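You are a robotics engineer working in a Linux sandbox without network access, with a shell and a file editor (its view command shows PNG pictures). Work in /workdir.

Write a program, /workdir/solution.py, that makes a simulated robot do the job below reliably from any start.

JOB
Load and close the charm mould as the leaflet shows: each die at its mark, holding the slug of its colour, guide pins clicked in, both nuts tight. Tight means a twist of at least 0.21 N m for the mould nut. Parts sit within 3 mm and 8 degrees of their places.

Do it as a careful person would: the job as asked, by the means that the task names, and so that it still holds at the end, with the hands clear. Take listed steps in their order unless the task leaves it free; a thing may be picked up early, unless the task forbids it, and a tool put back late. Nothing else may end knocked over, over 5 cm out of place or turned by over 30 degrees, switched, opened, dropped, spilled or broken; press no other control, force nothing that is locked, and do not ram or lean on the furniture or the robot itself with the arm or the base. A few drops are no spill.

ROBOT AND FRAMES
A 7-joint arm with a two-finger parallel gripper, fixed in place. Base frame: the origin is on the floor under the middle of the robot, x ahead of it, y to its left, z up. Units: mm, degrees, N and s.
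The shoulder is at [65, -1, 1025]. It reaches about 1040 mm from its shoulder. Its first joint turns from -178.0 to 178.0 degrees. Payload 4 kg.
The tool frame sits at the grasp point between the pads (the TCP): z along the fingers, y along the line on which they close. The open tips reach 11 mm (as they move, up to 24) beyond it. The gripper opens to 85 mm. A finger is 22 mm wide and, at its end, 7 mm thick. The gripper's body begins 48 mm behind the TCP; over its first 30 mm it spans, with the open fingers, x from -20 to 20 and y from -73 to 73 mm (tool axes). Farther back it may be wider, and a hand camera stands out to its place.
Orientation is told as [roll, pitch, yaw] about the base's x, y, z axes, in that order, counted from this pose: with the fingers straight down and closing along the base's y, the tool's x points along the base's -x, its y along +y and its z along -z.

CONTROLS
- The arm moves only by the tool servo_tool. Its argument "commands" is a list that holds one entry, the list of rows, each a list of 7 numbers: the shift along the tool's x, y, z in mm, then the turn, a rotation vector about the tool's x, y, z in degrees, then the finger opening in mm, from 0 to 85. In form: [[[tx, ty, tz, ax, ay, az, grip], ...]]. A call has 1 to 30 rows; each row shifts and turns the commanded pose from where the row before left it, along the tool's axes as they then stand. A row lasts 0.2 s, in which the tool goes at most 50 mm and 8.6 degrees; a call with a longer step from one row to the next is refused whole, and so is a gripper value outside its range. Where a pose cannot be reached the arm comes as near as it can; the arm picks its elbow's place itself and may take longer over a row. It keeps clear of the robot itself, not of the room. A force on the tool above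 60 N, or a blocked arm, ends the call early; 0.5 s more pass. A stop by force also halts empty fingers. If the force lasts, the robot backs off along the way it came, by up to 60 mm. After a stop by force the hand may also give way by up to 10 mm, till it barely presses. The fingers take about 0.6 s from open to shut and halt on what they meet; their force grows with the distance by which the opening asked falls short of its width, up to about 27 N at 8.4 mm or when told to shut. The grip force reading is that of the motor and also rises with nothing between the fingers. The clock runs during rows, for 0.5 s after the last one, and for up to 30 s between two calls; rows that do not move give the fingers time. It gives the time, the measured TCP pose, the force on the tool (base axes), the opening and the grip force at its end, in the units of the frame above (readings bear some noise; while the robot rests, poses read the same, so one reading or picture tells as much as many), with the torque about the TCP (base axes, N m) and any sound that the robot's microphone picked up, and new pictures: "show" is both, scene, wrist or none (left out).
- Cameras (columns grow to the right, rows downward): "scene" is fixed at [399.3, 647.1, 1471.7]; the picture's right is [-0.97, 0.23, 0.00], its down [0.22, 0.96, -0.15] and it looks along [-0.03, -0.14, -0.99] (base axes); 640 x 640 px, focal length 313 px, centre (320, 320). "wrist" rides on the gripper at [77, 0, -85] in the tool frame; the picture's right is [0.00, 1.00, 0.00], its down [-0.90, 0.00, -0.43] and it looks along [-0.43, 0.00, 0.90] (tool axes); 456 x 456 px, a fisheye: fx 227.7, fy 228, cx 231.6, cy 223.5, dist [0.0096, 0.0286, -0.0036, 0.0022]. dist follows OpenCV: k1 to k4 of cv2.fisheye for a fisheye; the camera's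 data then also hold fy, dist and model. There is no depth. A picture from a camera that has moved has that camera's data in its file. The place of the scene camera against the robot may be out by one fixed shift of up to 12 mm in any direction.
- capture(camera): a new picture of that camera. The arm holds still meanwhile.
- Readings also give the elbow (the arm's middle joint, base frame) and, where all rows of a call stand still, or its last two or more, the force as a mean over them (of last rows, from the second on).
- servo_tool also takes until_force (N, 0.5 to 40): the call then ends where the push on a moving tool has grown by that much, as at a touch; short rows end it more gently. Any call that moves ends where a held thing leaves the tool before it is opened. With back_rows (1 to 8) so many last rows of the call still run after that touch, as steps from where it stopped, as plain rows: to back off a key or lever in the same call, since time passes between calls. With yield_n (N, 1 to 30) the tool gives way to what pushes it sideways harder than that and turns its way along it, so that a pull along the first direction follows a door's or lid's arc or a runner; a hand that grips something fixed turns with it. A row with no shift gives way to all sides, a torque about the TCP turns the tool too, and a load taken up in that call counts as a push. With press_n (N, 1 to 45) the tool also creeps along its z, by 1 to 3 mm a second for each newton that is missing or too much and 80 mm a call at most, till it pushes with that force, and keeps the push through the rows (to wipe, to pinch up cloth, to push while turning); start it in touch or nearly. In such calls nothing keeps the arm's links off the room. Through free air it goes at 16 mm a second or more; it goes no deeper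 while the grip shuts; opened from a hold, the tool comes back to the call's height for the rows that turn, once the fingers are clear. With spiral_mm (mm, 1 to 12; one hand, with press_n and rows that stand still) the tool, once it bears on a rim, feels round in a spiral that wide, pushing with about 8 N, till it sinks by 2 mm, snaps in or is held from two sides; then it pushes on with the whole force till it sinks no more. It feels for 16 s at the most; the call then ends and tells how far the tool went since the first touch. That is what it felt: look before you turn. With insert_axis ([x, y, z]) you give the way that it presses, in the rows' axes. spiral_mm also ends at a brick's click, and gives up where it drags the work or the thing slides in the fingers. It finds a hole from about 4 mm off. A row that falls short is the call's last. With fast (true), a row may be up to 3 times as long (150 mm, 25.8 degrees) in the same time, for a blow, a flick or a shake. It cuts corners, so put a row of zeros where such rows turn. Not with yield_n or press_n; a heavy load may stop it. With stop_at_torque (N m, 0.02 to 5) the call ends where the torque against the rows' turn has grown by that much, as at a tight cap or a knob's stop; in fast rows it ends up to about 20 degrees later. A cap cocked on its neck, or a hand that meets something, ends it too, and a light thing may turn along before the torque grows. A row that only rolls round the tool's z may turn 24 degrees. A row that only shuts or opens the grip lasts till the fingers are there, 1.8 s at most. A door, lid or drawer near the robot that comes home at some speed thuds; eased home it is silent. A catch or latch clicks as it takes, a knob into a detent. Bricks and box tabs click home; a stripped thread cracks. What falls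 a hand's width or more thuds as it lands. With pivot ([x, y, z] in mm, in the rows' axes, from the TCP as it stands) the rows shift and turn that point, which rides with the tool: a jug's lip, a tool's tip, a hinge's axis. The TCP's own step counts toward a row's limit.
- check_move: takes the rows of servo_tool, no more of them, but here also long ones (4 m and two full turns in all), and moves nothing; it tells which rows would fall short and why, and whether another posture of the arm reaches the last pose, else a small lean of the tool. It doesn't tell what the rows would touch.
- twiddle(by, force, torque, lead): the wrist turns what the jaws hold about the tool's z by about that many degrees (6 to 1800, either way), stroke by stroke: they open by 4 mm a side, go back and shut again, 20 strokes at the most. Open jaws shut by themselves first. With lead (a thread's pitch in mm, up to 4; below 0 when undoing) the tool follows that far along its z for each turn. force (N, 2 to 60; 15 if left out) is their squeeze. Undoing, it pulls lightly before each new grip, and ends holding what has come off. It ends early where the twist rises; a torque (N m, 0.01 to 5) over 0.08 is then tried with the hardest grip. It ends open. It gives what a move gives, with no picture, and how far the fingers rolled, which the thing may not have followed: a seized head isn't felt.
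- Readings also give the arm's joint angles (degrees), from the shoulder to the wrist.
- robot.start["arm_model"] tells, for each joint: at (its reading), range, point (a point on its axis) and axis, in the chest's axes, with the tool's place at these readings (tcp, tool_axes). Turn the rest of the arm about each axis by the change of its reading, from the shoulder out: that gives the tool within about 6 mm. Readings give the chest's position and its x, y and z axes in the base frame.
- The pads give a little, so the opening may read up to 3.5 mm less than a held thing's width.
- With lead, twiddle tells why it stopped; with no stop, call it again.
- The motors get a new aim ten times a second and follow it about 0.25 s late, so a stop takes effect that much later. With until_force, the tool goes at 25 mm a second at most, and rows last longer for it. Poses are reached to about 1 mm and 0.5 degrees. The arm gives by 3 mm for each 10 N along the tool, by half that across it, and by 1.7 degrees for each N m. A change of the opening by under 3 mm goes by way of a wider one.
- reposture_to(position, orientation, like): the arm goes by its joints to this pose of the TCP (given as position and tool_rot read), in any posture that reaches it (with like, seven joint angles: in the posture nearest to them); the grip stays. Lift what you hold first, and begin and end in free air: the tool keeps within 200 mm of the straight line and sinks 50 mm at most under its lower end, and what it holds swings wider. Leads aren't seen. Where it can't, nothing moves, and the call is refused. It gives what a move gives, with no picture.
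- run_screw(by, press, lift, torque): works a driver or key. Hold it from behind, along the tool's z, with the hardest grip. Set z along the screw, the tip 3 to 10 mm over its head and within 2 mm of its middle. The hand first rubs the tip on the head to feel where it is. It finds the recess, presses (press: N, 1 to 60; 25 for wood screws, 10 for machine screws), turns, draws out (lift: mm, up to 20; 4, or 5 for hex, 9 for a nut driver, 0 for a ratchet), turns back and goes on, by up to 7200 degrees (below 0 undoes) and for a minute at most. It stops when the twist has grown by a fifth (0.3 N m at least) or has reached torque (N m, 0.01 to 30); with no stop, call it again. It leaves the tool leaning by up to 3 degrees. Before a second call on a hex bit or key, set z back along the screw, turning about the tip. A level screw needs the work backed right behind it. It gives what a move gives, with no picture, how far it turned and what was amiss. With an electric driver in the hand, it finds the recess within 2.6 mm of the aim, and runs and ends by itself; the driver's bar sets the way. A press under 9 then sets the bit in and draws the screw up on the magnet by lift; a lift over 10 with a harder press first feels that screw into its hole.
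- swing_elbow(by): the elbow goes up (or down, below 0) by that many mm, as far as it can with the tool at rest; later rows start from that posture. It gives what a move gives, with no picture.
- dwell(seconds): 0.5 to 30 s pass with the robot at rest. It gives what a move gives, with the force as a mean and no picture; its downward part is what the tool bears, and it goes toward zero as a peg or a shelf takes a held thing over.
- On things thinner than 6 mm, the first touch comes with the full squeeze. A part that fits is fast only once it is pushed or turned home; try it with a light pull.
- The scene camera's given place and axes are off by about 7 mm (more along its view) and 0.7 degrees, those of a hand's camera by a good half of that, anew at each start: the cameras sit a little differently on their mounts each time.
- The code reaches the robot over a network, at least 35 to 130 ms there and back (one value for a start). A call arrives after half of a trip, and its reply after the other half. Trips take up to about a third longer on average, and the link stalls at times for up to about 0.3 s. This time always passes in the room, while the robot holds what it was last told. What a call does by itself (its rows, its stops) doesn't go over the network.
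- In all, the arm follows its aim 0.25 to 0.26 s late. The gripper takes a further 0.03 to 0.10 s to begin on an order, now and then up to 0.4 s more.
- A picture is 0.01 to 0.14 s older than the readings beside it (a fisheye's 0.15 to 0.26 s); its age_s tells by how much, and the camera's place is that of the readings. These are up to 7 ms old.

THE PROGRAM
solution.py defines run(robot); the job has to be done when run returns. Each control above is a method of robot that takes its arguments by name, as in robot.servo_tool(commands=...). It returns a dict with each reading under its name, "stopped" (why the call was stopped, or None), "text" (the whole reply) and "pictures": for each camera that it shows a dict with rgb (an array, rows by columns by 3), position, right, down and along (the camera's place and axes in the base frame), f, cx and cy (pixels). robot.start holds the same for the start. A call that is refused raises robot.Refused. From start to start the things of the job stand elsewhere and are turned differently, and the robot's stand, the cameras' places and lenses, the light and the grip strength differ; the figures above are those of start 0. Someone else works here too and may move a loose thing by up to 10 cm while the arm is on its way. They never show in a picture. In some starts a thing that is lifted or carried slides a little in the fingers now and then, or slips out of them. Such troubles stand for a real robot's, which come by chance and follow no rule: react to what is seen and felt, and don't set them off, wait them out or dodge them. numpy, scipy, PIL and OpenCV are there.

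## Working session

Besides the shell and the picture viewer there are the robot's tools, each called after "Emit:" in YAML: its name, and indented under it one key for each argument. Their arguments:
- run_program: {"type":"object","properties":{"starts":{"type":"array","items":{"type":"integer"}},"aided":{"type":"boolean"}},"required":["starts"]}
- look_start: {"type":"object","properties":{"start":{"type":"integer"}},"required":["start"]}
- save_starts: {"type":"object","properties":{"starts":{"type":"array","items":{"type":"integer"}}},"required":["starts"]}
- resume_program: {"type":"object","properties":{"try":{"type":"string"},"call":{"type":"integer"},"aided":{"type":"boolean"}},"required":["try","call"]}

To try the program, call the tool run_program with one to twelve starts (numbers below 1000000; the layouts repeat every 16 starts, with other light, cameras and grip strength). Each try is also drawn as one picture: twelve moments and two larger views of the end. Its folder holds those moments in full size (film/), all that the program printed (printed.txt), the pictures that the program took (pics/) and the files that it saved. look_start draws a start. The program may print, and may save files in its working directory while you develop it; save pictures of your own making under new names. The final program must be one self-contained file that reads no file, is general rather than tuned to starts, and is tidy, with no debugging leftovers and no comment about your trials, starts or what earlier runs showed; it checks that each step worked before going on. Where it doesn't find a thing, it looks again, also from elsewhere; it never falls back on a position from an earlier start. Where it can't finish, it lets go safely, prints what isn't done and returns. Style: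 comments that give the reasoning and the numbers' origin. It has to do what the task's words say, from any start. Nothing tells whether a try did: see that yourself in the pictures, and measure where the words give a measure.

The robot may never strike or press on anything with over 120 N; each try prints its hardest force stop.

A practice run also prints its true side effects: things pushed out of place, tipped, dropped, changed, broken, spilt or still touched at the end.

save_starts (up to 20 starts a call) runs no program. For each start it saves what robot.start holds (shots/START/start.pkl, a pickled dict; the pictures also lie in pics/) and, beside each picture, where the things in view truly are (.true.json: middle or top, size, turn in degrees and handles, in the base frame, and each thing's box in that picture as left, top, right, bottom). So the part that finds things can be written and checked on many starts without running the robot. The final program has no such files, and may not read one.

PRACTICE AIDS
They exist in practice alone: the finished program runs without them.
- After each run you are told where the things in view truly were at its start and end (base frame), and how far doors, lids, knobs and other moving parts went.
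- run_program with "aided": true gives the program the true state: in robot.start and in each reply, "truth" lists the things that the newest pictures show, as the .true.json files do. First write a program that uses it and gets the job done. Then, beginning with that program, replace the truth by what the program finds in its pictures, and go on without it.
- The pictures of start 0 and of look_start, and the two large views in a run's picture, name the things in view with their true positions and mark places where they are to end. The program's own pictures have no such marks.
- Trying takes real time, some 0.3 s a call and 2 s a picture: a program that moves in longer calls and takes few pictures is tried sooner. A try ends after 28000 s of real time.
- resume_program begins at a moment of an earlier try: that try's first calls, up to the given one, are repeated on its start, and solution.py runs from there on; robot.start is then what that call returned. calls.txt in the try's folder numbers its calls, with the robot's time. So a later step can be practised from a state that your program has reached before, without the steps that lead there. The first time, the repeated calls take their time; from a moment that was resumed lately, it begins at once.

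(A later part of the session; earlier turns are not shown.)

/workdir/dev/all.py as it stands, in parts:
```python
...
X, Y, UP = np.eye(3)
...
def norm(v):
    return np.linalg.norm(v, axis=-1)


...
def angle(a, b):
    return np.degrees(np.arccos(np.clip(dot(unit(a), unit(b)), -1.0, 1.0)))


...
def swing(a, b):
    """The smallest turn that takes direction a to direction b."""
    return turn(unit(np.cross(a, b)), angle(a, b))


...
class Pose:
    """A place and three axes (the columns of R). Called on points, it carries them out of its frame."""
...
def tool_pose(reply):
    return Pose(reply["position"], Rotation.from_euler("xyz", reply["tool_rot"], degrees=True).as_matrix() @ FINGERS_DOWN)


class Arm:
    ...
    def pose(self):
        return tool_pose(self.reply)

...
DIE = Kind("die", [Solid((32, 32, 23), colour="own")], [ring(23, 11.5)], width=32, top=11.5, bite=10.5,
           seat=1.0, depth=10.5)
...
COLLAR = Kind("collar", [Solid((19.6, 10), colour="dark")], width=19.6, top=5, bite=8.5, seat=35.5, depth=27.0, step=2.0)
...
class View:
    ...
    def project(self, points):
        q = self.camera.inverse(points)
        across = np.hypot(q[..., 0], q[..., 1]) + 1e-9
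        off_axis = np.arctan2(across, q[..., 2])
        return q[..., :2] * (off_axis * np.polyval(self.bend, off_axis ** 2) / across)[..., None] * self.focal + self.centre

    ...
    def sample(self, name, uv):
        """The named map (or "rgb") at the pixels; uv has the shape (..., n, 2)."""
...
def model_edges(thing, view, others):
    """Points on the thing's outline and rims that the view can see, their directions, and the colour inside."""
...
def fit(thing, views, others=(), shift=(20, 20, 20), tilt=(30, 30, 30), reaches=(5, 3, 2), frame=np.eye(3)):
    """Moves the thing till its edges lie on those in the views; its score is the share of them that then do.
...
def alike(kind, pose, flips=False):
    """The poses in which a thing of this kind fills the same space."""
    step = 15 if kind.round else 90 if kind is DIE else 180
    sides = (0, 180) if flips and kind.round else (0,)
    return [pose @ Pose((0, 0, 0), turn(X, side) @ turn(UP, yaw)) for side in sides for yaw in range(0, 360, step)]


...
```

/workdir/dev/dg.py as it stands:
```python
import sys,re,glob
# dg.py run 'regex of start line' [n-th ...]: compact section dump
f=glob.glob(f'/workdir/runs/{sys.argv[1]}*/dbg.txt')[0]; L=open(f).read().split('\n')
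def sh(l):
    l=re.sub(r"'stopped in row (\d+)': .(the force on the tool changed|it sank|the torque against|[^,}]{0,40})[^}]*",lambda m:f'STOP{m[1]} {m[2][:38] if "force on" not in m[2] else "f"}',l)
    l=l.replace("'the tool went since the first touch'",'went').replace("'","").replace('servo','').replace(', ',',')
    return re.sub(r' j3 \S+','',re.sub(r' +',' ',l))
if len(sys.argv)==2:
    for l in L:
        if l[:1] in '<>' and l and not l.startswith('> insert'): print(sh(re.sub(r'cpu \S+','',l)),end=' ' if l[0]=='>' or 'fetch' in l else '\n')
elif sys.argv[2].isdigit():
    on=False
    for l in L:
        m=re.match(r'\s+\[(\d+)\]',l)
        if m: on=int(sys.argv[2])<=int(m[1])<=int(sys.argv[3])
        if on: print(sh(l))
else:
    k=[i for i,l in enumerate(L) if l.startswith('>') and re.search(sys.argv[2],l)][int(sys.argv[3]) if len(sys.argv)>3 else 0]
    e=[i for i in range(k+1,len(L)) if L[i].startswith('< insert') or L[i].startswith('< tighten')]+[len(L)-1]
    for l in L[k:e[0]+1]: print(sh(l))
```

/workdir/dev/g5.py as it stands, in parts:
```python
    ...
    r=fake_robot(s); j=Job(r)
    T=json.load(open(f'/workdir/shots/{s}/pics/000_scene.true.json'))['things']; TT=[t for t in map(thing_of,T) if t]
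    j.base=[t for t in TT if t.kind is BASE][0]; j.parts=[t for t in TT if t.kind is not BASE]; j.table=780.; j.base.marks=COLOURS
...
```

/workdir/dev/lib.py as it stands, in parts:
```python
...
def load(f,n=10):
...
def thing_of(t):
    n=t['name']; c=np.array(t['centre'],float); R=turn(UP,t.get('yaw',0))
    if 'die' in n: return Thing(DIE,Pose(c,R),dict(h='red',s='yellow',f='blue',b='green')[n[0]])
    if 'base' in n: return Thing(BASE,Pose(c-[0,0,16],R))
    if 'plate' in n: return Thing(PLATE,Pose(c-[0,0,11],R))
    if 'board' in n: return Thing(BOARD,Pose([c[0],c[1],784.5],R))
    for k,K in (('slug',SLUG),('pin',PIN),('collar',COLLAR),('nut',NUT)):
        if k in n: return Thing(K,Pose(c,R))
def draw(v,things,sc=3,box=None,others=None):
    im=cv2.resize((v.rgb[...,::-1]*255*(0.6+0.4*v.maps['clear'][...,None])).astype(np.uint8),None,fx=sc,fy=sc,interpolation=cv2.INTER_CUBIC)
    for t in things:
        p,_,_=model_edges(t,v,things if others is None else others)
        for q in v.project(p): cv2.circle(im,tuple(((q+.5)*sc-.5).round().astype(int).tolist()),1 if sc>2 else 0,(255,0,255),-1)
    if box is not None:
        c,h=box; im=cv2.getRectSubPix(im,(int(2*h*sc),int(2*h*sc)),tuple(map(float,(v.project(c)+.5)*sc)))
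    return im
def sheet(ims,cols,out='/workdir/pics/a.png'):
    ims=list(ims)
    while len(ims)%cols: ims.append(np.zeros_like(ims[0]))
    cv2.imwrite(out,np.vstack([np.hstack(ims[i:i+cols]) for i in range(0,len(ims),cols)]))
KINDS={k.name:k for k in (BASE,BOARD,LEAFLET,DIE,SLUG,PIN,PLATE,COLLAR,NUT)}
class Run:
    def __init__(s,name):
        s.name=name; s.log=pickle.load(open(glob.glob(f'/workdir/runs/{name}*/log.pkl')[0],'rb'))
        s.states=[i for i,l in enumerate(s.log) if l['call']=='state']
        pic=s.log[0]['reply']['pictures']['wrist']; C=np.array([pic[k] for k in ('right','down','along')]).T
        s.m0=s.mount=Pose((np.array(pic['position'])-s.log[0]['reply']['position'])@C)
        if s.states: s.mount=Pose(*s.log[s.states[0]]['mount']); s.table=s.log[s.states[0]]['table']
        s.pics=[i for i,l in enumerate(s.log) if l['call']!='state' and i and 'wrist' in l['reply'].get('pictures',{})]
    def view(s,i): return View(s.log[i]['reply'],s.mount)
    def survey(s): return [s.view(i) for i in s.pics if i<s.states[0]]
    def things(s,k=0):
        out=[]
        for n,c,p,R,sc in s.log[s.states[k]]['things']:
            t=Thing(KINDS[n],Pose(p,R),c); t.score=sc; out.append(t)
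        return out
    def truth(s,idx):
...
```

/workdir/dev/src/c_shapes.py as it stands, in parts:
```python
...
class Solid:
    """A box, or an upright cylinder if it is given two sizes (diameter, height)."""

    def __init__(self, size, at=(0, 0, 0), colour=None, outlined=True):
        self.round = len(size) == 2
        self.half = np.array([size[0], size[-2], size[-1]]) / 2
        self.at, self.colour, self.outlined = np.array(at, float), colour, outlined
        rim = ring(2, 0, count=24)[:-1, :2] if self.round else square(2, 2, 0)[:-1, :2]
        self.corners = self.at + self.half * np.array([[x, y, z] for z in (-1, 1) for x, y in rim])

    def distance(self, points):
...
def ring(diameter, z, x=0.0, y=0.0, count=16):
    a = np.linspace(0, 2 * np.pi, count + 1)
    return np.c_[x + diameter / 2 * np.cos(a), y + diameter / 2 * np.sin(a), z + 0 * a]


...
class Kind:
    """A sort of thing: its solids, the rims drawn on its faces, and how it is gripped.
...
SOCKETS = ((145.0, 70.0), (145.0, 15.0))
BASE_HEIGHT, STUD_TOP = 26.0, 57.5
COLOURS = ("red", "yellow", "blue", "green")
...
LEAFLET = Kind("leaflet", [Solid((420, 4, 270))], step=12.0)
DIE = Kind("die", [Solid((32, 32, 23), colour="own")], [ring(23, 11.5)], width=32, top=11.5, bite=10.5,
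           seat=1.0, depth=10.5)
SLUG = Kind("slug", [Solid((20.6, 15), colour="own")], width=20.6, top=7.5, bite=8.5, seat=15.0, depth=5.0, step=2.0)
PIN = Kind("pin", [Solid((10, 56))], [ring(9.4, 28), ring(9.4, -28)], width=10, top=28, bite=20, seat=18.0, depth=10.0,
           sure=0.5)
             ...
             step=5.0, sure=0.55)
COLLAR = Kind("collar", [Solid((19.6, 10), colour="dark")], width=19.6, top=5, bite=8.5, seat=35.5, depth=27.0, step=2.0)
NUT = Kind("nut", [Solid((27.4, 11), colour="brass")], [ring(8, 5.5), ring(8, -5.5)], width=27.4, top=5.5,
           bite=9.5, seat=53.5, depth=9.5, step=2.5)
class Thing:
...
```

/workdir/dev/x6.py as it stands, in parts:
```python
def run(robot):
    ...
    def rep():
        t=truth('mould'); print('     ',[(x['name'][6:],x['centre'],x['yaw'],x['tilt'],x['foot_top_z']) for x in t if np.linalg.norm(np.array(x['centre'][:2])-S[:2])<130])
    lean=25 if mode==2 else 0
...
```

```bash
cd /workdir/dev; python dg.py 013_start56 | tail -5;  python dg.py 013_start56 209 240 | cut -c1-170; echo ...; python dg.py 013_start56 280 312 | grep -v 'w 3[45]' | cut -c1-210
```

```text
> fetch nut call 222 < fetch in_hand [-1.43 -0. 20.23] lean 7 < insert short 1.3 off [0.37 0.26 0.28] [-0.7 2.29 0.01]
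> tighten nut call 235 > plan_strokes nut call 235 < plan_strokes [ 0. 0. 19.6] lean 0 [ -8.35 -200.35]
< tighten 
> tighten nut call 311 > plan_strokes nut call 311 < plan_strokes [ 0. 0. 19.6] lean 0 [ -15.93 -207.93]
< tighten 
 [209] 410.0 19 [535.9,52.1,867.5] [-12.4,14.2,-154.6] F [-0.15,-0.14,-0.33] T [0.0,0.02,-0.01] w 38.7 PIC
 fit nut 0.7 moved [-0.24 -0.4 -0.03] [ 0.04 -0.05 -5.76] err[-0.5 0.1 -0.2] tilt 29/25
 [210] 411.4 4 [535.5,52.9,825.8] [-12.5,14.1,-160.5] F [-0.3,0.3,-0.4] T [0.06,0.0,0.0] w 38.7 
 [211] 412.4 2 [534.0,52.8,827.3] [-12.4,14.2,-160.5] F [-0.7,0.3,0.0] T [-0.04,0.0,0.01] w 38.7 
 [212] 413.9 2 {until_force: 5} [533.2,52.4,809.1] [-12.3,14.2,-160.5] F [0.1,0.2,3.2] T [-0.04,-0.06,-0.03] w 38.7 
 [213] 415.0 1 [533.5,51.4,809.2] [-12.2,14.3,-160.5] F [-0.08,-0.88,2.54] T [-0.04,-0.03,-0.02] w 28.2 
 [214] 416.2 3 [533.7,52.8,832.8] [-12.3,14.2,-160.5] F [0.0,-0.1,0.1] T [-0.02,-0.01,0.0] w 28.2 
< fetch cpu 1.81 in_hand [ 5.58 -0. 21.09] lean 19
> insert call 215
 [215] 417.3 2 [533.4,52.6,869.4] [-12.3,14.2,-160.5] F [0.1,0.8,-0.8] T [-0.04,-0.02,-0.05] w 28.2 
 [216] 421.2 17 [167.7,424.5,906.2] [-0.4,-12.2,-150.4] F [-0.49,0.26,-0.31] T [0.0,-0.01,0.01] w 28.2 PIC
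 fit nut 0.73 moved [-0.37 -0.33 -0.22] [ 0.01 -0.01 0. ] err[-0.9 -0.2 0.2] tilt 0/4
 fit nut 0.79 moved [-1.66 -1.12 -1.92] [-1.28 2.28 0.02] err[-2.2 -1. -1.5] tilt 3/4
 fit base 0.68 moved [1.06 0.18 0.01] [ 0. 0. -0.24] err[ 1.2 0.3 -0.1] tilt 0/0 yaw0.2
 [217] 422.4 2 [169.5,424.4,893.0] [-0.4,-12.2,-150.4] F [-0.7,-0.4,-0.4] T [-0.03,0.01,-0.02] w 28.2 
 [218] 423.3 2 [168.6,426.0,894.3] [-0.4,-12.2,-150.4] F [0.5,0.0,-0.4] T [0.0,0.02,-0.01] w 28.2 
 [219] 424.8 4 {until_force: 3.5} [167.5,425.1,881.7] [-0.3,-12.3,-150.4] F [-1.2,-2.0,1.0] T [-0.08,0.04,-0.02] w 28.2 {STOP4 f} 
 [220] 425.8 1 [168.9,426.2,882.0] [0.0,-12.1,-150.6] F [-0.1,-0.56,0.15] T [0.0,-0.03,0.02] w 35.0 
 [221] 427.4 5 [167.7,427.0,922.5] [0.0,-12.1,-150.6] F [0.01,-0.22,0.12] T [-0.02,0.01,-0.01] w 35.0 PIC
 fit base 0.89 moved [ 0.43 0.09 -0.02] [-0. -0. -0.13] err[ 1.6 0.4 -0.1] tilt 0/0 yaw0.1
 fit nut 0.7 moved [-0.25 -0.32 0.51] [ 0.99 -0.88 0.26] err[ 0.9 -0.1 0. ] tilt 1/0
< insert cpu 0.46 short 0.2 off [0.37 0.16 0.51] [-0.44 1.25 0.26]
> fetch nut call 222
 [222] 432.5 16 [532.9,124.0,865.6] [-1.4,7.0,-81.1] F [0.21,-0.47,-0.12] T [0.0,0.01,-0.02] w 38.9 PIC
 fit nut 0.77 moved [ 0.13 0.11 -0.02] [-0.05 0.02 0.3 ] err[-0.2 0.2 0.5] tilt 7/0
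 [223] 433.7 3 [532.3,124.5,834.3] [-1.7,6.6,-80.6] F [-0.4,-0.4,-0.4] T [0.02,-0.01,0.0] w 38.9 
 [224] 435.3 2 {until_force: 5} [533.1,125.5,814.5] [-1.7,6.6,-80.7] F [0.0,-0.3,0.2] T [0.02,0.05,-0.02] w 38.9 
 [225] 436.3 1 [533.2,125.5,814.7] [-1.7,6.6,-80.6] F [0.23,0.13,0.17] T [0.03,-0.07,0.02] w 27.9 
 [226] 437.4 3 [533.4,124.8,838.4] [-1.6,6.6,-80.7] F [-0.3,0.2,-0.4] T [-0.01,0.03,-0.03] w 27.9 
< fetch cpu 1.37 in_hand [-1.43 -0. 20.23] lean 7
> insert call 227
 [227] 438.5 2 [533.3,123.6,866.5] [-1.7,6.6,-80.6] F [-0.4,0.2,-0.6] T [-0.02,0.02,0.01] w 27.9 
 [228] 442.4 17 [307.2,605.7,907.6] [0.3,0.5,-76.0] F [-0.22,0.35,-0.23] T [0.02,0.0,0.01] w 27.9 PIC
 fit nut 0.62 moved [ 0.17 -0.91 -0.38] [0.03 0.01 0. ] err[-0.2 -0.4 -1. ] tilt 1/6
 fit nut 0.84 moved [ 0.73 -2.58 -2.65] [1.09 0.27 0.01] err[ 0.3 -2.1 -3.3] tilt 2/6
 fit base 0.83 moved [-0.25 -1.11 -0. ] [ 0. -0. 0.16] err[ 1.4 -0.7 -0.1] tilt 0/0 yaw0.2
 [229] 443.5 2 [305.5,610.8,894.4] [-0.4,-1.0,-76.0] F [1.1,1.0,-0.7] T [0.0,0.04,0.01] w 27.9 
 [230] 444.6 2 [304.8,610.3,893.9] [-0.4,-1.0,-76.0] F [-0.1,-0.3,-1.2] T [0.03,-0.01,-0.01] w 27.9 
 [231] 445.9 4 {until_force: 3.5} [304.0,610.9,887.6] [-0.4,-1.0,-76.0] F [0.8,1.0,-1.4] T [0.0,0.01,0.0] w 27.4 {STOP4 f} 
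 [232] 447.1 3 {press_n: 4} [304.2,610.8,883.3] [-0.5,-1.0,-76.0] F [-0.76,0.23,-0.03] T [0.03,0.03,0.02] w 26.0 
 [233] 448.0 1 [305.2,611.0,883.8] [-0.8,-1.3,-76.0] F [-0.15,0.25,-0.04] T [-0.03,-0.02,-0.03] w 33.7 
 [234] 449.6 5 [306.0,611.9,922.1] [-0.8,-1.3,-76.0] F [-0.02,-0.31,0.25] T [0.03,0.0,-0.03] w 33.7 PIC
 fit base 0.8 moved [-0.31 0.6 -0. ] [-0. -0. 0.73] err[ 1.1 -0.1 -0.1] tilt 0/0 yaw1.0
 fit nut 0.74 moved [ 0.35 -0.29 0.28] [2.03 1.27 0. ] err[-0.2 -0.3 0.5] tilt 2/0
< insert cpu 0.38 short 1.3 off [0.37 0.26 0.28] [-0.7 2.29 0.01]
> tighten nut call 235
> plan_strokes nut call 235
< plan_strokes cpu 5.59 [ 0. 0. 19.6] lean 0 [ -8.35 -200.35]
 [235] 458.2 11 [170.3,426.0,910.7] [-0.5,-0.2,-8.1] F [-0.16,-0.02,-0.06] T [-0.02,0.0,-0.03] w 34.9 PIC
 [236] 459.2 2 [170.1,425.7,895.4] [-0.5,-0.2,-8.1] F [0.2,-0.1,-0.3] T [0.01,-0.03,0.05] w 34.9 
 [237] 460.2 2 [169.4,426.0,893.2] [-0.5,-0.2,-8.1] F [-1.1,0.1,-0.4] T [-0.01,0.03,-0.01] w 34.9 
 [238] 461.3 1 {until_force: 5} [170.3,427.2,878.8] [-0.6,-0.2,-8.1] F [1.0,-0.7,-0.8] T [-0.04,0.01,0.05] w 34.9 
 [239] 462.2 1 [170.3,425.4,879.4] [-0.4,-0.3,-8.1] F [-0.62,-2.47,0.87] T [-0.06,-0.05,0.04] w 28.1 
 [240] 468.0 26 {stop_at_torque: 0.3} [166.8,426.2,878.4] [0.0,-0.3,160.0] F [-5.46,-1.14,0.11] T [0.08,0.07,0.01] w 28.1 
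...
 [280] 604.5 26 {stop_at_torque: 0.3} [168.9,425.1,872.4] [-0.1,-0.3,159.5] F [0.45,-0.2,-0.49] T [0.05,-0.01,-0.06] w 26.0 
 [283] 612.7 1 [168.0,425.4,872.5] [0.0,0.2,-8.5] F [-0.11,-0.87,0.19] T [-0.09,-0.02,0.02] w 27.0 
 [284] 619.2 26 {stop_at_torque: 0.3} [167.9,425.5,871.8] [-0.1,-0.2,159.7] F [-0.08,0.51,-0.36] T [0.03,-0.04,-0.03] w 25.7 
 [287] 627.3 1 [168.1,425.7,871.7] [-0.1,0.2,-8.4] F [-0.25,0.07,0.12] T [0.06,-0.03,-0.05] w 27.5 
 [288] 633.0 26 {stop_at_torque: 0.3} [167.7,425.9,871.1] [0.0,-0.2,159.5] F [-1.93,-2.19,0.16] T [0.02,0.0,0.06] w 25.5 
 [291] 640.9 1 [168.9,425.7,871.4] [-0.5,0.2,-8.3] F [-0.12,-0.37,0.23] T [-0.12,0.02,-0.02] w 27.8 
 [292] 647.1 26 {stop_at_torque: 0.3} [167.9,425.4,870.5] [-0.1,-0.2,159.6] F [-2.62,1.62,-0.31] T [-0.03,0.03,0.04] w 26.1 
 [295] 654.6 1 [167.3,425.4,871.0] [0.0,0.1,-8.5] F [-0.46,-0.8,0.42] T [0.01,0.0,-0.01] w 27.9 
 [296] 658.5 26 {stop_at_torque: 0.3} [168.7,425.7,870.8] [-0.1,-0.3,-129.6] F [-0.3,-0.5,0.3] T [0.02,0.01,0.07] w 26.1 {STOP17 the torque grew by the amount asked; t} 
 [297] 659.7 3 [168.7,425.7,870.8] [-0.2,-0.3,-129.6] F [0.31,0.21,0.15] T [-0.03,-0.04,0.04] w 26.1 
 [300] 665.3 1 [167.5,425.5,871.3] [0.2,0.1,-8.5] F [-0.29,0.29,0.38] T [0.04,0.01,0.03] w 27.5 
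 [301] 666.3 26 {stop_at_torque: 0.3} [167.1,425.6,871.2] [0.2,0.0,-12.0] F [0.4,0.4,0.2] T [-0.01,-0.05,0.04] w 28.1 {STOP2 the torque grew by the amount asked; t} 
 [302] 667.4 3 [167.1,425.6,871.2] [0.2,0.0,-12.0] F [-0.13,0.25,-0.2] T [-0.06,-0.01,0.0] w 28.1 
 [305] 670.3 1 [167.9,425.6,871.3] [0.2,0.0,-8.4] F [-0.14,0.72,-0.19] T [0.09,-0.01,0.01] w 28.0 
 [306] 672.3 26 {stop_at_torque: 0.3} [168.0,425.9,871.2] [0.0,0.1,-39.0] F [-0.3,-0.8,-0.9] T [-0.04,-0.04,0.0] w 26.1 {STOP6 the torque grew by the amount asked; t} 
 [307] 673.4 3 [168.0,425.9,871.2] [0.0,0.1,-39.0] F [-0.7,0.63,-0.19] T [-0.01,0.01,0.0] w 26.1 
< tighten cpu 6.51 
> tighten nut call 311
> plan_strokes nut call 311
< plan_strokes cpu 6.73 [ 0. 0. 19.6] lean 0 [ -15.93 -207.93]
```

```bash
cd /workdir/dev; cat > h2.py <<'EOF'
from lib import *
ims=[]
for name,idx in (('013_start56',[209,216,222,228,234]),('013_start53',[177,184,189,115,121,128,149,155]),('013_start54',None)):
    r=Run(name)
    if idx is None: idx=[i for i in r.pics if i>195][:2]
    for i in idx:
        if i not in r.pics: i=min(r.pics,key=lambda k:abs(k-i))
        v=r.view(i); T=[t for t in r.truth([i]) if t.kind.radius<50]
        t=min(T,key=lambda t:norm(t.pose.p-v.tool([0,0,50]))+(30 if t.kind is DIE else 0))
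        im=cv2.resize((v.rgb[...,::-1]*255).astype(np.uint8),None,fx=3,fy=3,interpolation=cv2.INTER_CUBIC)
        c=(v.project(t.pose.p)+.5)*3
        if not t.tilt>10:
          p,_,_=model_edges(t,v,[])
          for q in v.project(p): cv2.circle(im,tuple(((q+.5)*3-.5).round().astype(int).tolist()),1,(255,0,255),-1)
        im=cv2.getRectSubPix(im,(240,240),tuple(map(float,c))); cv2.putText(im,f'{name[-2:]}:{i}',(2,14),0,.5,(0,255,255)); ims.append(im)
sheet(ims,5)
EOF
python h2.py; for s in 48 50 54 56 62; do python dg.py 013_start$s 'fetch pin' 0 | grep -A30 'until_force: 3.5' | grep -v fit | sed -E 's/ T \[[^]]*\]//; s/\] \[[^]]*\]/]/' | cut -c1-130; done;  python dg.py 013_start54 | tail -4
```

```text
 [140] 285.5 4 {until_force: 3.5} [414.4,683.6,866.5] F [0.2,0.2,0.2] w 10.2 {STOP4 f} 
 [141] 286.7 3 {press_n: 4} [414.5,683.8,866.4] F [-0.57,-0.82,2.84] w 10.2 
 [142] 303.5 3 {press_n: 6,spiral_mm: 4} [421.2,681.4,858.7] F [-0.44,-0.51,5.47] w 10.2 {went: [6.5,-2.6,-8.0]} 
 [143] 305.5 7 {until_force: 16} [420.9,681.3,856.3] F [-2.1,-3.4,14.2] w 10.2 {heard: snap} 
 [144] 307.1 1 [421.2,681.6,856.0] F [-0.24,0.23,0.08] w 17.4 
 [145] 308.9 6 [421.3,680.5,893.5] F [0.23,-0.03,0.41] w 17.4 PIC
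< insert cpu 0.64 short -1.6 off [-0.02 -0.3 1.15]
 [145] 289.8 4 {until_force: 3.5} [294.7,749.5,865.0] F [0.3,0.7,-1.0] w 9.8 {STOP4 f} 
 [146] 291.1 3 {press_n: 4} [294.8,749.9,865.0] F [-0.34,-1.5,3.21] w 9.8 
 [147] 293.5 9 {until_force: 16} [295.7,752.1,858.5] F [0.2,-2.7,12.8] w 9.8 {heard: snap} 
 [148] 294.9 1 [295.7,752.0,858.5] F [-0.05,-0.31,-0.02] w 16.7 
 [149] 296.8 6 [293.8,749.9,894.5] F [-0.27,-0.42,0.4] w 16.7 PIC
< insert cpu 0.64 short -0.5 off [0.21 0.26 0.85]
 [153] 291.2 4 {until_force: 3.5} [176.9,618.6,862.8] F [-0.7,0.6,-2.7] w 9.1 {STOP4 f} 
 [154] 292.4 3 {press_n: 4} [176.8,618.7,862.6] F [-0.47,-1.92,3.18] w 9.1 
 [155] 295.1 10 {until_force: 16} [177.4,620.4,856.9] F [-1.0,-3.9,16.7] w 9.1 {heard: snap} 
 [156] 296.5 1 [177.5,620.4,857.1] F [0.11,-0.4,-0.36] w 17.1 
 [157] 298.4 6 [177.0,618.1,892.3] F [-0.31,0.02,-0.09] w 17.1 PIC
< insert cpu 0.67 short 0.4 off [ 0.1 -0.19 0.57]
 [144] 281.9 5 {until_force: 3.5} [145.6,455.3,861.9] F [0.0,0.4,-1.0] w 10.2 {STOP4 f} 
 [145] 283.0 3 {press_n: 4} [145.5,455.3,861.7] F [-0.09,-1.07,3.11] w 10.2 
 [146] 285.4 9 {until_force: 16} [144.7,457.6,853.9] F [-0.6,-1.8,19.4] w 10.2 {heard: snap} 
 [147] 286.8 1 [144.6,457.5,854.2] F [-0.08,-0.07,0.45] w 17.6 
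 [148] 288.5 6 [145.1,455.7,893.4] F [0.14,-0.13,0.2] w 17.6 PIC
< insert cpu 0.65 short -2.2 off [-0.05 0.14 -0.58]
 [142] 265.1 4 {until_force: 3.5} [271.0,606.8,860.4] F [-0.4,1.1,-2.1] w 9.7 {STOP3 f} 
 [143] 266.3 3 {press_n: 4} [271.2,606.8,860.3] F [-1.95,-0.68,2.65] w 9.7 
 [144] 268.8 10 {until_force: 16} [273.9,607.9,853.9] F [-2.5,-4.8,18.7] w 9.7 {heard: snap} 
 [145] 270.2 1 [274.3,608.4,852.7] F [-0.1,0.01,0.26] w 17.2 
 [146] 271.9 6 [272.1,606.5,891.0] F [0.1,-0.05,0.34] w 17.2 PIC
< insert cpu 0.59 short 0.2 off [ 0.01 -0.09 0.02]
> fetch pin call 158 < fetch in_hand [-9.12 0. 34. ] lean 12 < insert short 1.1 off [-0.01 0.31 -0.54] [-0.53 -0.03 0.2 ]
> fetch plate call 175 < fetch in_hand [ 1.14 0. 31.01] lean 0 < insert short 0.6 off [ 0.62 -0.68 0.05] [-0.17 -0.41 0.06]
> fetch collar call 188 < fetch in_hand [-0.16 -0. 19.99] lean 2 < insert short -0.8 off [-0.01 1.02 -0.07] [-0.15 0.01 -0.11]
> fetch collar call 202 < fetch SETBACK the collar is not where it was > fetch collar call 206 < fetch SETBACK the collar is not where it was 
```

View /workdir/pics/a.png

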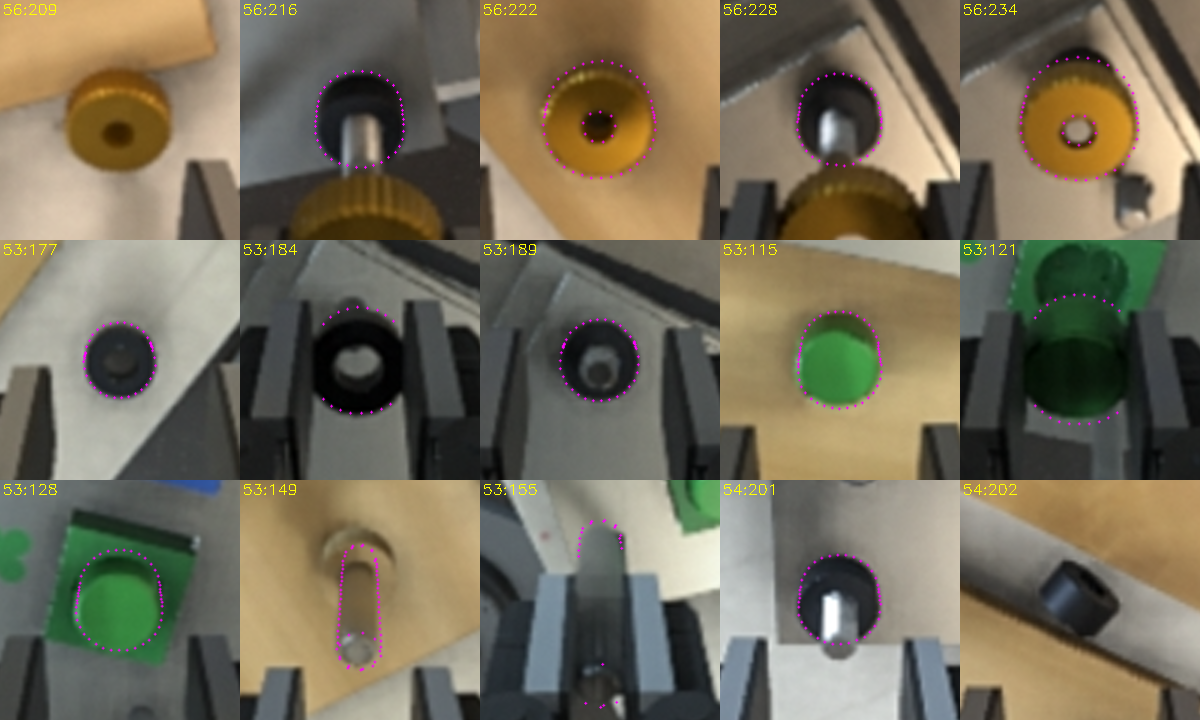

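```bash
cd /workdir/dev; python - <<'EOF'
import re
s=open('src/c_shapes.py').read()
s=s.replace('''    def __init__(self, size, at=(0, 0, 0), colour=None, outlined=True):''','''    def __init__(self, size, at=(0, 0, 0), colour=None, outlined=True, bevel=0.0):''')
s=s.replace('''        self.corners = self.at + self.half * np.array([[x, y, z] for z in (-1, 1) for x, y in rim])
''','''        corners = np.array([[x, y, z] for z in (-1, 1) for x, y in rim])
        self.corners = self.at + np.vstack([corners * (self.half - bevel * cut) for cut in (X + Y, UP)])
''')
open('src/c_shapes.py','w').write(s)
EOF
cat > h3.py <<'EOF'
from lib import *
from scipy.optimize import minimize
data={k:[] for k in ('nut','slug','collar','die','pin')}
for name in ('013_start48','013_start50','013_start53','013_start56','013_start62'):
    r=Run(name); V=r.survey(); TH=r.things()
    for t in TH:
        if t.kind.name in data and angle(t.pose.R[:,2],UP)<13:
            vs=sorted(V,key=lambda v:norm(v.camera.p-t.pose.p))[:6]
            # hover view
            for i in r.pics:
                if i>r.states[0]:
                    rep=r.log[i]['reply']; p=tool_pose(rep)([0,0,24])
                    if norm((p-t.pose.p)[:2])<15 and rep['finger_force']<5: vs.append(r.view(i)); break
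            h=t.kind.solids[0].half[2]; sup=r.table+(9 if t.pose.p[2]-h>r.table+4.5 else 0)
            data[t.kind.name].append((t,vs,TH,sup))
def ev(n,d,h,b,bore,free=False):
    K=KINDS[n]; S=Solid((d,d,h) if n=='die' else (d,h),colour=K.solids[0].colour,bevel=b)
    rims=[ring(bore,z*h/2) for z in ((1,) if n=='die' else (1,-1))] if bore else []
    K2=Kind(n,[S],rims,step=K.step); o=[]
    for t,vs,TH,sup in data[n][:8]:
        R=swing(t.pose.R[:,2],UP)@t.pose.R; u=Thing(K2,Pose([*t.pose.p[:2],sup+h/2],R),t.colour)
        fit(u,vs,[x for x in TH if x is not t],**({} if free else dict(shift=(5,5,.05),tilt=(.05,.05,5))),reaches=(3,2))
        o.append([u.score,angle(u.pose.R[:,2],UP),u.pose.p[2]-sup-h/2])
    return np.mean(o,0)
n=sys.argv[1]; x=list(map(float,sys.argv[2:6])); print(n,'start',ev(n,*x),ev(n,*x,True))
best=ev(n,*x)[0]
for st in (0.8,0.4):
  for k in (2,0,1,3)*2:
    if k==3 and not x[3] or (k==1 and n=='pin'): continue
    for sg in (1,-1):
        ok=False
        while True:
            y=list(x); y[k]=round(y[k]+sg*st,1)
            if y[k]<0: break
            s=ev(n,*y)[0]
            if s>best+.002: best,x,ok=s,y,True
            else: break
        if ok: break
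print(n,x,ev(n,*x),ev(n,*x,True))
EOF
(python h3.py nut 27.4 11 0 8; python h3.py collar 19.6 10 0 0; python h3.py collar 19.6 10 0 9) & (python h3.py slug 20.6 15 0 0; python h3.py die 32 23 0 23;python h3.py pin 10 56 0 9.4); wait
```

```text
slug start [0.75 0.   0.01] [0.78 1.61 0.51]
slug [20.6, 16.2, 2.0, 0.0] [0.83 0.   0.  ] [0.84 1.43 0.19]
nut start [0.71 0.   0.01] [0.75 5.36 0.79]
nut [27.4, 12.2, 2.4, 7.6] [0.8 0.  0. ] [0.81 1.55 0.15]
collar start [0.82 0.   0.01] [0.84 3.45 0.74]
collar [18.8, 11.6, 1.2, 0.0] [0.89 0.   0.  ] [0.9  1.94 0.23]
die start [0.73 0.   0.01] [0.75 0.89 0.5 ]
die [31.2, 23.8, 0.4, 22.6] [0.78 0.   0.01] [0.79 0.68 0.22]
collar start [0.76 0.   0.01] [0.8  3.52 0.71]
collar [18.8, 11.2, 0.8, 7.4] [0.84 0.   0.  ] [0.84 1.77 0.23]
pin start [ 0.72  0.   -0.  ] [ 0.74  1.07 -0.1 ]
pin [10.0, 56.0, 0.8, 7.0] [0.74 0.   0.  ] [0.76 0.93 0.32]
```

```bash
cd /workdir/dev; cat > h4.py <<'EOF'
src=open('h3.py').read().split("n=sys.argv[1]")[0].replace('sup=r.table+','sup=r.table+.5+')
exec(src)
for n,c in (('nut',[(27.4,11,1.8,7.6),(27.4,11,2.4,7.6),(27,11,2,7.6),(27.8,11,2.6,8)]),('slug',[(20.6,15,1.6,0),(20.4,15,1.2,0),(20.8,15,2,0)]),('collar',[(19,10,.8,0),(18.8,10,.4,0),(19.2,10,1.2,0)]),('die',[(31.6,23,.4,22.6),(31.2,23,.0,22.6),(32,23,1,23)]),('pin',[(10,56,.8,8.4),(10,56,1.2,7.6)])):
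    for x in c: print(n,x,ev(n,*x),ev(n,*x,True))
import json
tl=[]
for s in range(16):
    T=json.load(open(f'/workdir/shots/{s}/pics/000_scene.true.json'))['things']
    tl.append((s,[(t['name'][:9],t['tilt']) for t in T if t.get('tilt',0)>0 and thing_of(t)]))
print([t for t in tl if t[1]])
print({t['name']:(t['size'],t['foot_top_z']) for t in T if 'yaw' in t and thing_of(t)})
EOF
python h4.py
```

```text
nut (27.4, 11, 1.8, 7.6) [0.79 0.   0.01] [0.81 1.44 0.59]
nut (27.4, 11, 2.4, 7.6) [0.78 0.   0.01] [0.8  2.89 0.35]
nut (27, 11, 2, 7.6) [0.75 0.   0.01] [0.78 3.14 0.61]
nut (27.8, 11, 2.6, 8) [0.78 0.   0.01] [0.79 2.21 0.37]
slug (20.6, 15, 1.6, 0) [0.82 0.   0.01] [0.83 1.43 0.34]
slug (20.4, 15, 1.2, 0) [0.82 0.   0.01] [0.83 1.28 0.31]
slug (20.8, 15, 2, 0) [0.81 0.   0.01] [0.83 1.7  0.35]
collar (19, 10, 0.8, 0) [0.88 0.   0.01] [0.91 1.67 0.58]
collar (18.8, 10, 0.4, 0) [0.88 0.   0.01] [0.9  1.79 0.55]
collar (19.2, 10, 1.2, 0) [0.87 0.   0.01] [0.9  2.56 0.62]
die (31.6, 23, 0.4, 22.6) [0.79 0.   0.01] [0.8  0.62 0.21]
die (31.2, 23, 0.0, 22.6) [0.79 0.   0.01] [0.8  0.59 0.27]
die (32, 23, 1, 23) [0.76 0.   0.01] [0.76 0.72 0.17]
pin (10, 56, 0.8, 8.4) [ 0.73  0.   -0.  ] [ 0.76  1.19 -0.21]
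pin (10, 56, 1.2, 7.6) [0.74 0.   0.  ] [ 0.76  1.1  -0.01]
[(1, [('star die', 25)]), (5, [('star die', 19)]), (6, [('flower di', 19), ('steel col', 90)]), (7, [('heart die', 17), ('star die', 23), ('butterfly', 24), ('steel col', 1)]), (8, [('flower di', 23), ('mould nut', 25)]), (9, [('heart die', 22)]), (10, [('butterfly', 22), ('steel col', 1)]), (11, [('heart die', 19), ('butterfly', 19), ('steel col', 1)]), (12, [('heart die', 24)]), (13, [('steel col', 1)])]
{'mould base': ([260.0, 96.0, 84.0], [780.0, 865.0]), 'heart die': ([32.0, 32.0, 23.0], [789.0, 812.0]), 'plastic slug': ([21.0, 20.0, 15.0], [789.0, 804.0]), 'star die': ([32.0, 32.0, 23.0], [780.0, 803.0]), 'flower die': ([32.0, 32.0, 23.0], [789.0, 812.0]), 'butterfly die': ([32.0, 32.0, 23.0], [789.0, 812.0]), 'pressure plate': ([256.0, 68.0, 30.0], [799.0, 829.0]), 'steel collar': ([20.0, 20.0, 10.0], [789.0, 799.0]), 'guide pin': ([10.0, 10.0, 56.0], [789.0, 845.0]), 'mould nut': ([28.0, 28.0, 11.0], [780.0, 791.0])}
```

```bash
cd /workdir/dev; python - <<'EOF'
s=open('src/c_shapes.py').read()
s=s.replace('[Solid((32, 32, 23), colour="own")], [ring(23, 11.5)]','[Solid((31.6, 31.6, 23), colour="own", bevel=0.4)], [ring(22.6, 11.5)]')
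s=s.replace('Solid((20.6, 15), colour="own")','Solid((20.5, 15), colour="own", bevel=1.4)')
s=s.replace('[Solid((10, 56))], [ring(9.4, 28), ring(9.4, -28)]','[Solid((10, 56), bevel=1.2)], [ring(7.6, 28), ring(7.6, -28)]')
s=s.replace('Solid((19.6, 10), colour="dark")','Solid((19, 10), colour="dark", bevel=0.8)')
s=s.replace('[Solid((27.4, 11), colour="brass")], [ring(8, 5.5), ring(8, -5.5)]','[Solid((27.4, 11), colour="brass", bevel=1.8)], [ring(7.6, 5.5), ring(7.6, -5.5)]')
s=s.replace('BASE_HEIGHT, STUD_TOP = 26.0, 57.5','BASE_HEIGHT, STUD_TOP = 25.4, 58.0')
open('src/c_shapes.py','w').write(s)
EOF
cat > h5.py <<'EOF'
from lib import *
rows=[]
for name in ('013_start48','013_start50','013_start53','013_start56','013_start62'):
    r=Run(name); V=r.survey(); TH=r.things(); T=r.truth([i for i in r.pics if i<r.states[0]])
    a,b=[],[]
    for c in COLOURS:
        t=[t for t in TH if t.kind is DIE and t.colour==c][0]; o=[x for x in T if x.kind is DIE and x.colour==c][0]
        t.pose=max(alike(DIE,t.pose),key=lambda p:p.R[:,0]@o.pose.R[:,0])
        g=np.linspace(-13,13,130); P=t.pose(np.dstack([*np.meshgrid(g,-g),np.full((130,130),6.5)]))
        vs=sorted(V,key=lambda v:norm(v.camera.p-t.pose.p)*(1+angle(v.camera.p-t.pose.p,t.pose.R[:,2])/30))[:4]
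        im=np.mean([v.sample('rgb',v.project(P)) for v in vs],0); a.append(im)
        for i in r.pics:
            if i>r.states[0]:
                rep=r.log[i]['reply']; p=tool_pose(rep)([0,0,24])
                if norm((p-t.pose.p)[:2])<25 and rep['finger_force']<5: v=r.view(i); break
        b.append(v.sample('rgb',v.project(P)))
    rows+=[(np.clip((im.mean(2)-im.mean(2)[25:105,25:105].mean())/im.mean(2)[25:105,25:105].std()/5+.5,0,1)*255).astype(np.uint8) for im in a+b]
sheet(rows,8)
EOF
python h5.py
```

```text
(no output)
```

View /workdir/pics/a.png

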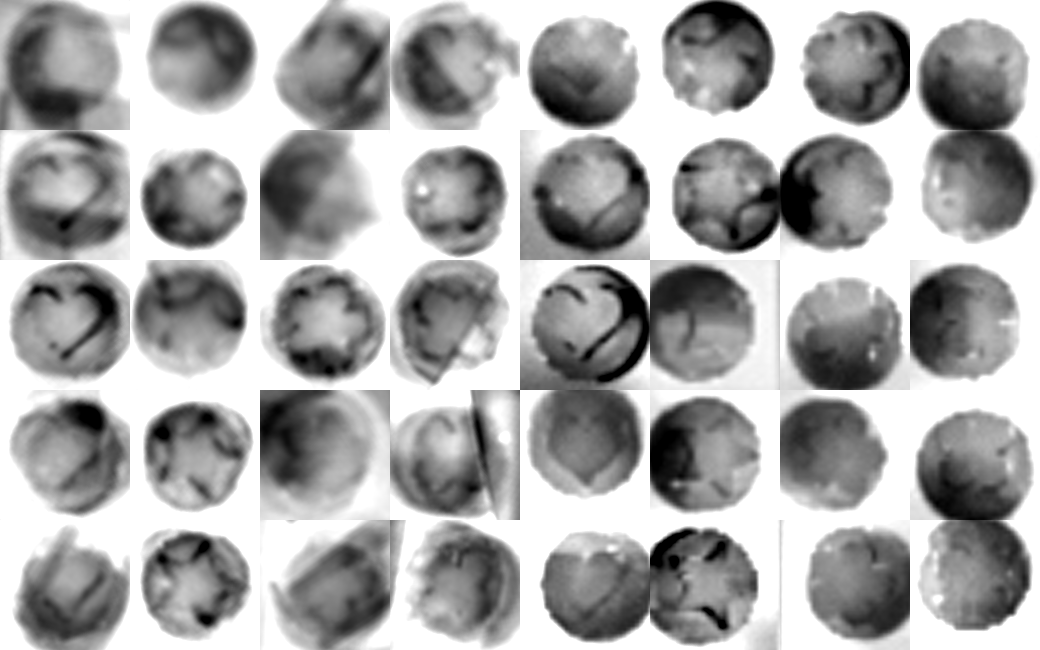

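```bash
cd /workdir/dev; python dg.py 013_start54 202 208 | cut -c1-170; grep -m3 -n "collar" ../runs/013_start54/dbg.txt; cat > h6.py <<'EOF'
from lib import *
r=Run('013_start54'); TH=r.things(); t=[t for t in TH if t.kind is COLLAR][1]; print(t.pose.p,t.pose.R[:,2])
ims=[draw(v,[t],4,(t.pose.p,25)) for v in sorted(r.survey(),key=lambda v:norm(v.camera.p-t.pose.p))[:5]+[r.view(202)]]
sheet(ims,6)
EOF
sed -i "s/(0.6+0.4\*v.maps\['clear'\]\[...,None\])/(0.6+0.4*v.maps['clear'][...,None]\/255)/" lib.py; python h6.py
```

```text
 [202] 388.4 17 [632.0,346.5,863.2] [0.9,1.9,-106.8] F [0.09,-0.36,0.29] T [0.0,-0.01,0.0] w 30.5 PIC
 fit collar 0.34 moved [-0.77 -0.58 0. ] [-0.01 -0.01 -0.95] err[-1.2 -1.2 0.7] tilt 24/90
< fetch SETBACK the collar is not where it was
 [203] 389.5 1 [631.9,346.5,863.4] [1.0,1.9,-106.8] F [0.02,-0.14,0.08] T [0.0,-0.02,0.03] w 60.2 
 [204] 390.5 2 [631.9,346.4,925.8] [1.3,2.3,-106.7] F [0.6,0.6,0.1] T [0.01,0.0,0.03] w 60.2 
 [205] 391.5 2 [632.3,346.2,925.5] [1.2,2.3,-106.8] F [0.19,-0.03,0.2] T [-0.02,0.04,0.0] w 60.2 PIC
> fetch collar call 206
 [206] 394.2 6 [634.4,353.6,865.0] [0.1,12.1,-130.8] F [-0.31,0.29,0.05] T [-0.02,0.02,0.03] w 30.4 PIC
 fit collar 0.5 moved [-1.07 -0.75 0.01] [-0. -0.01 -0.4 ] err[-1.1 -0.7 0. ] tilt 0/90
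< fetch SETBACK the collar is not where it was

38:   collar 0.94 err[ 0.  -0.4  0.1] tilt 2/0
39:   collar 0.69 err[-0.4 -0.6  0.7] tilt 24/90
349:> fetch collar call 188
[633.57 352.36 789.74] [-0.14 -0.39  0.91]
```

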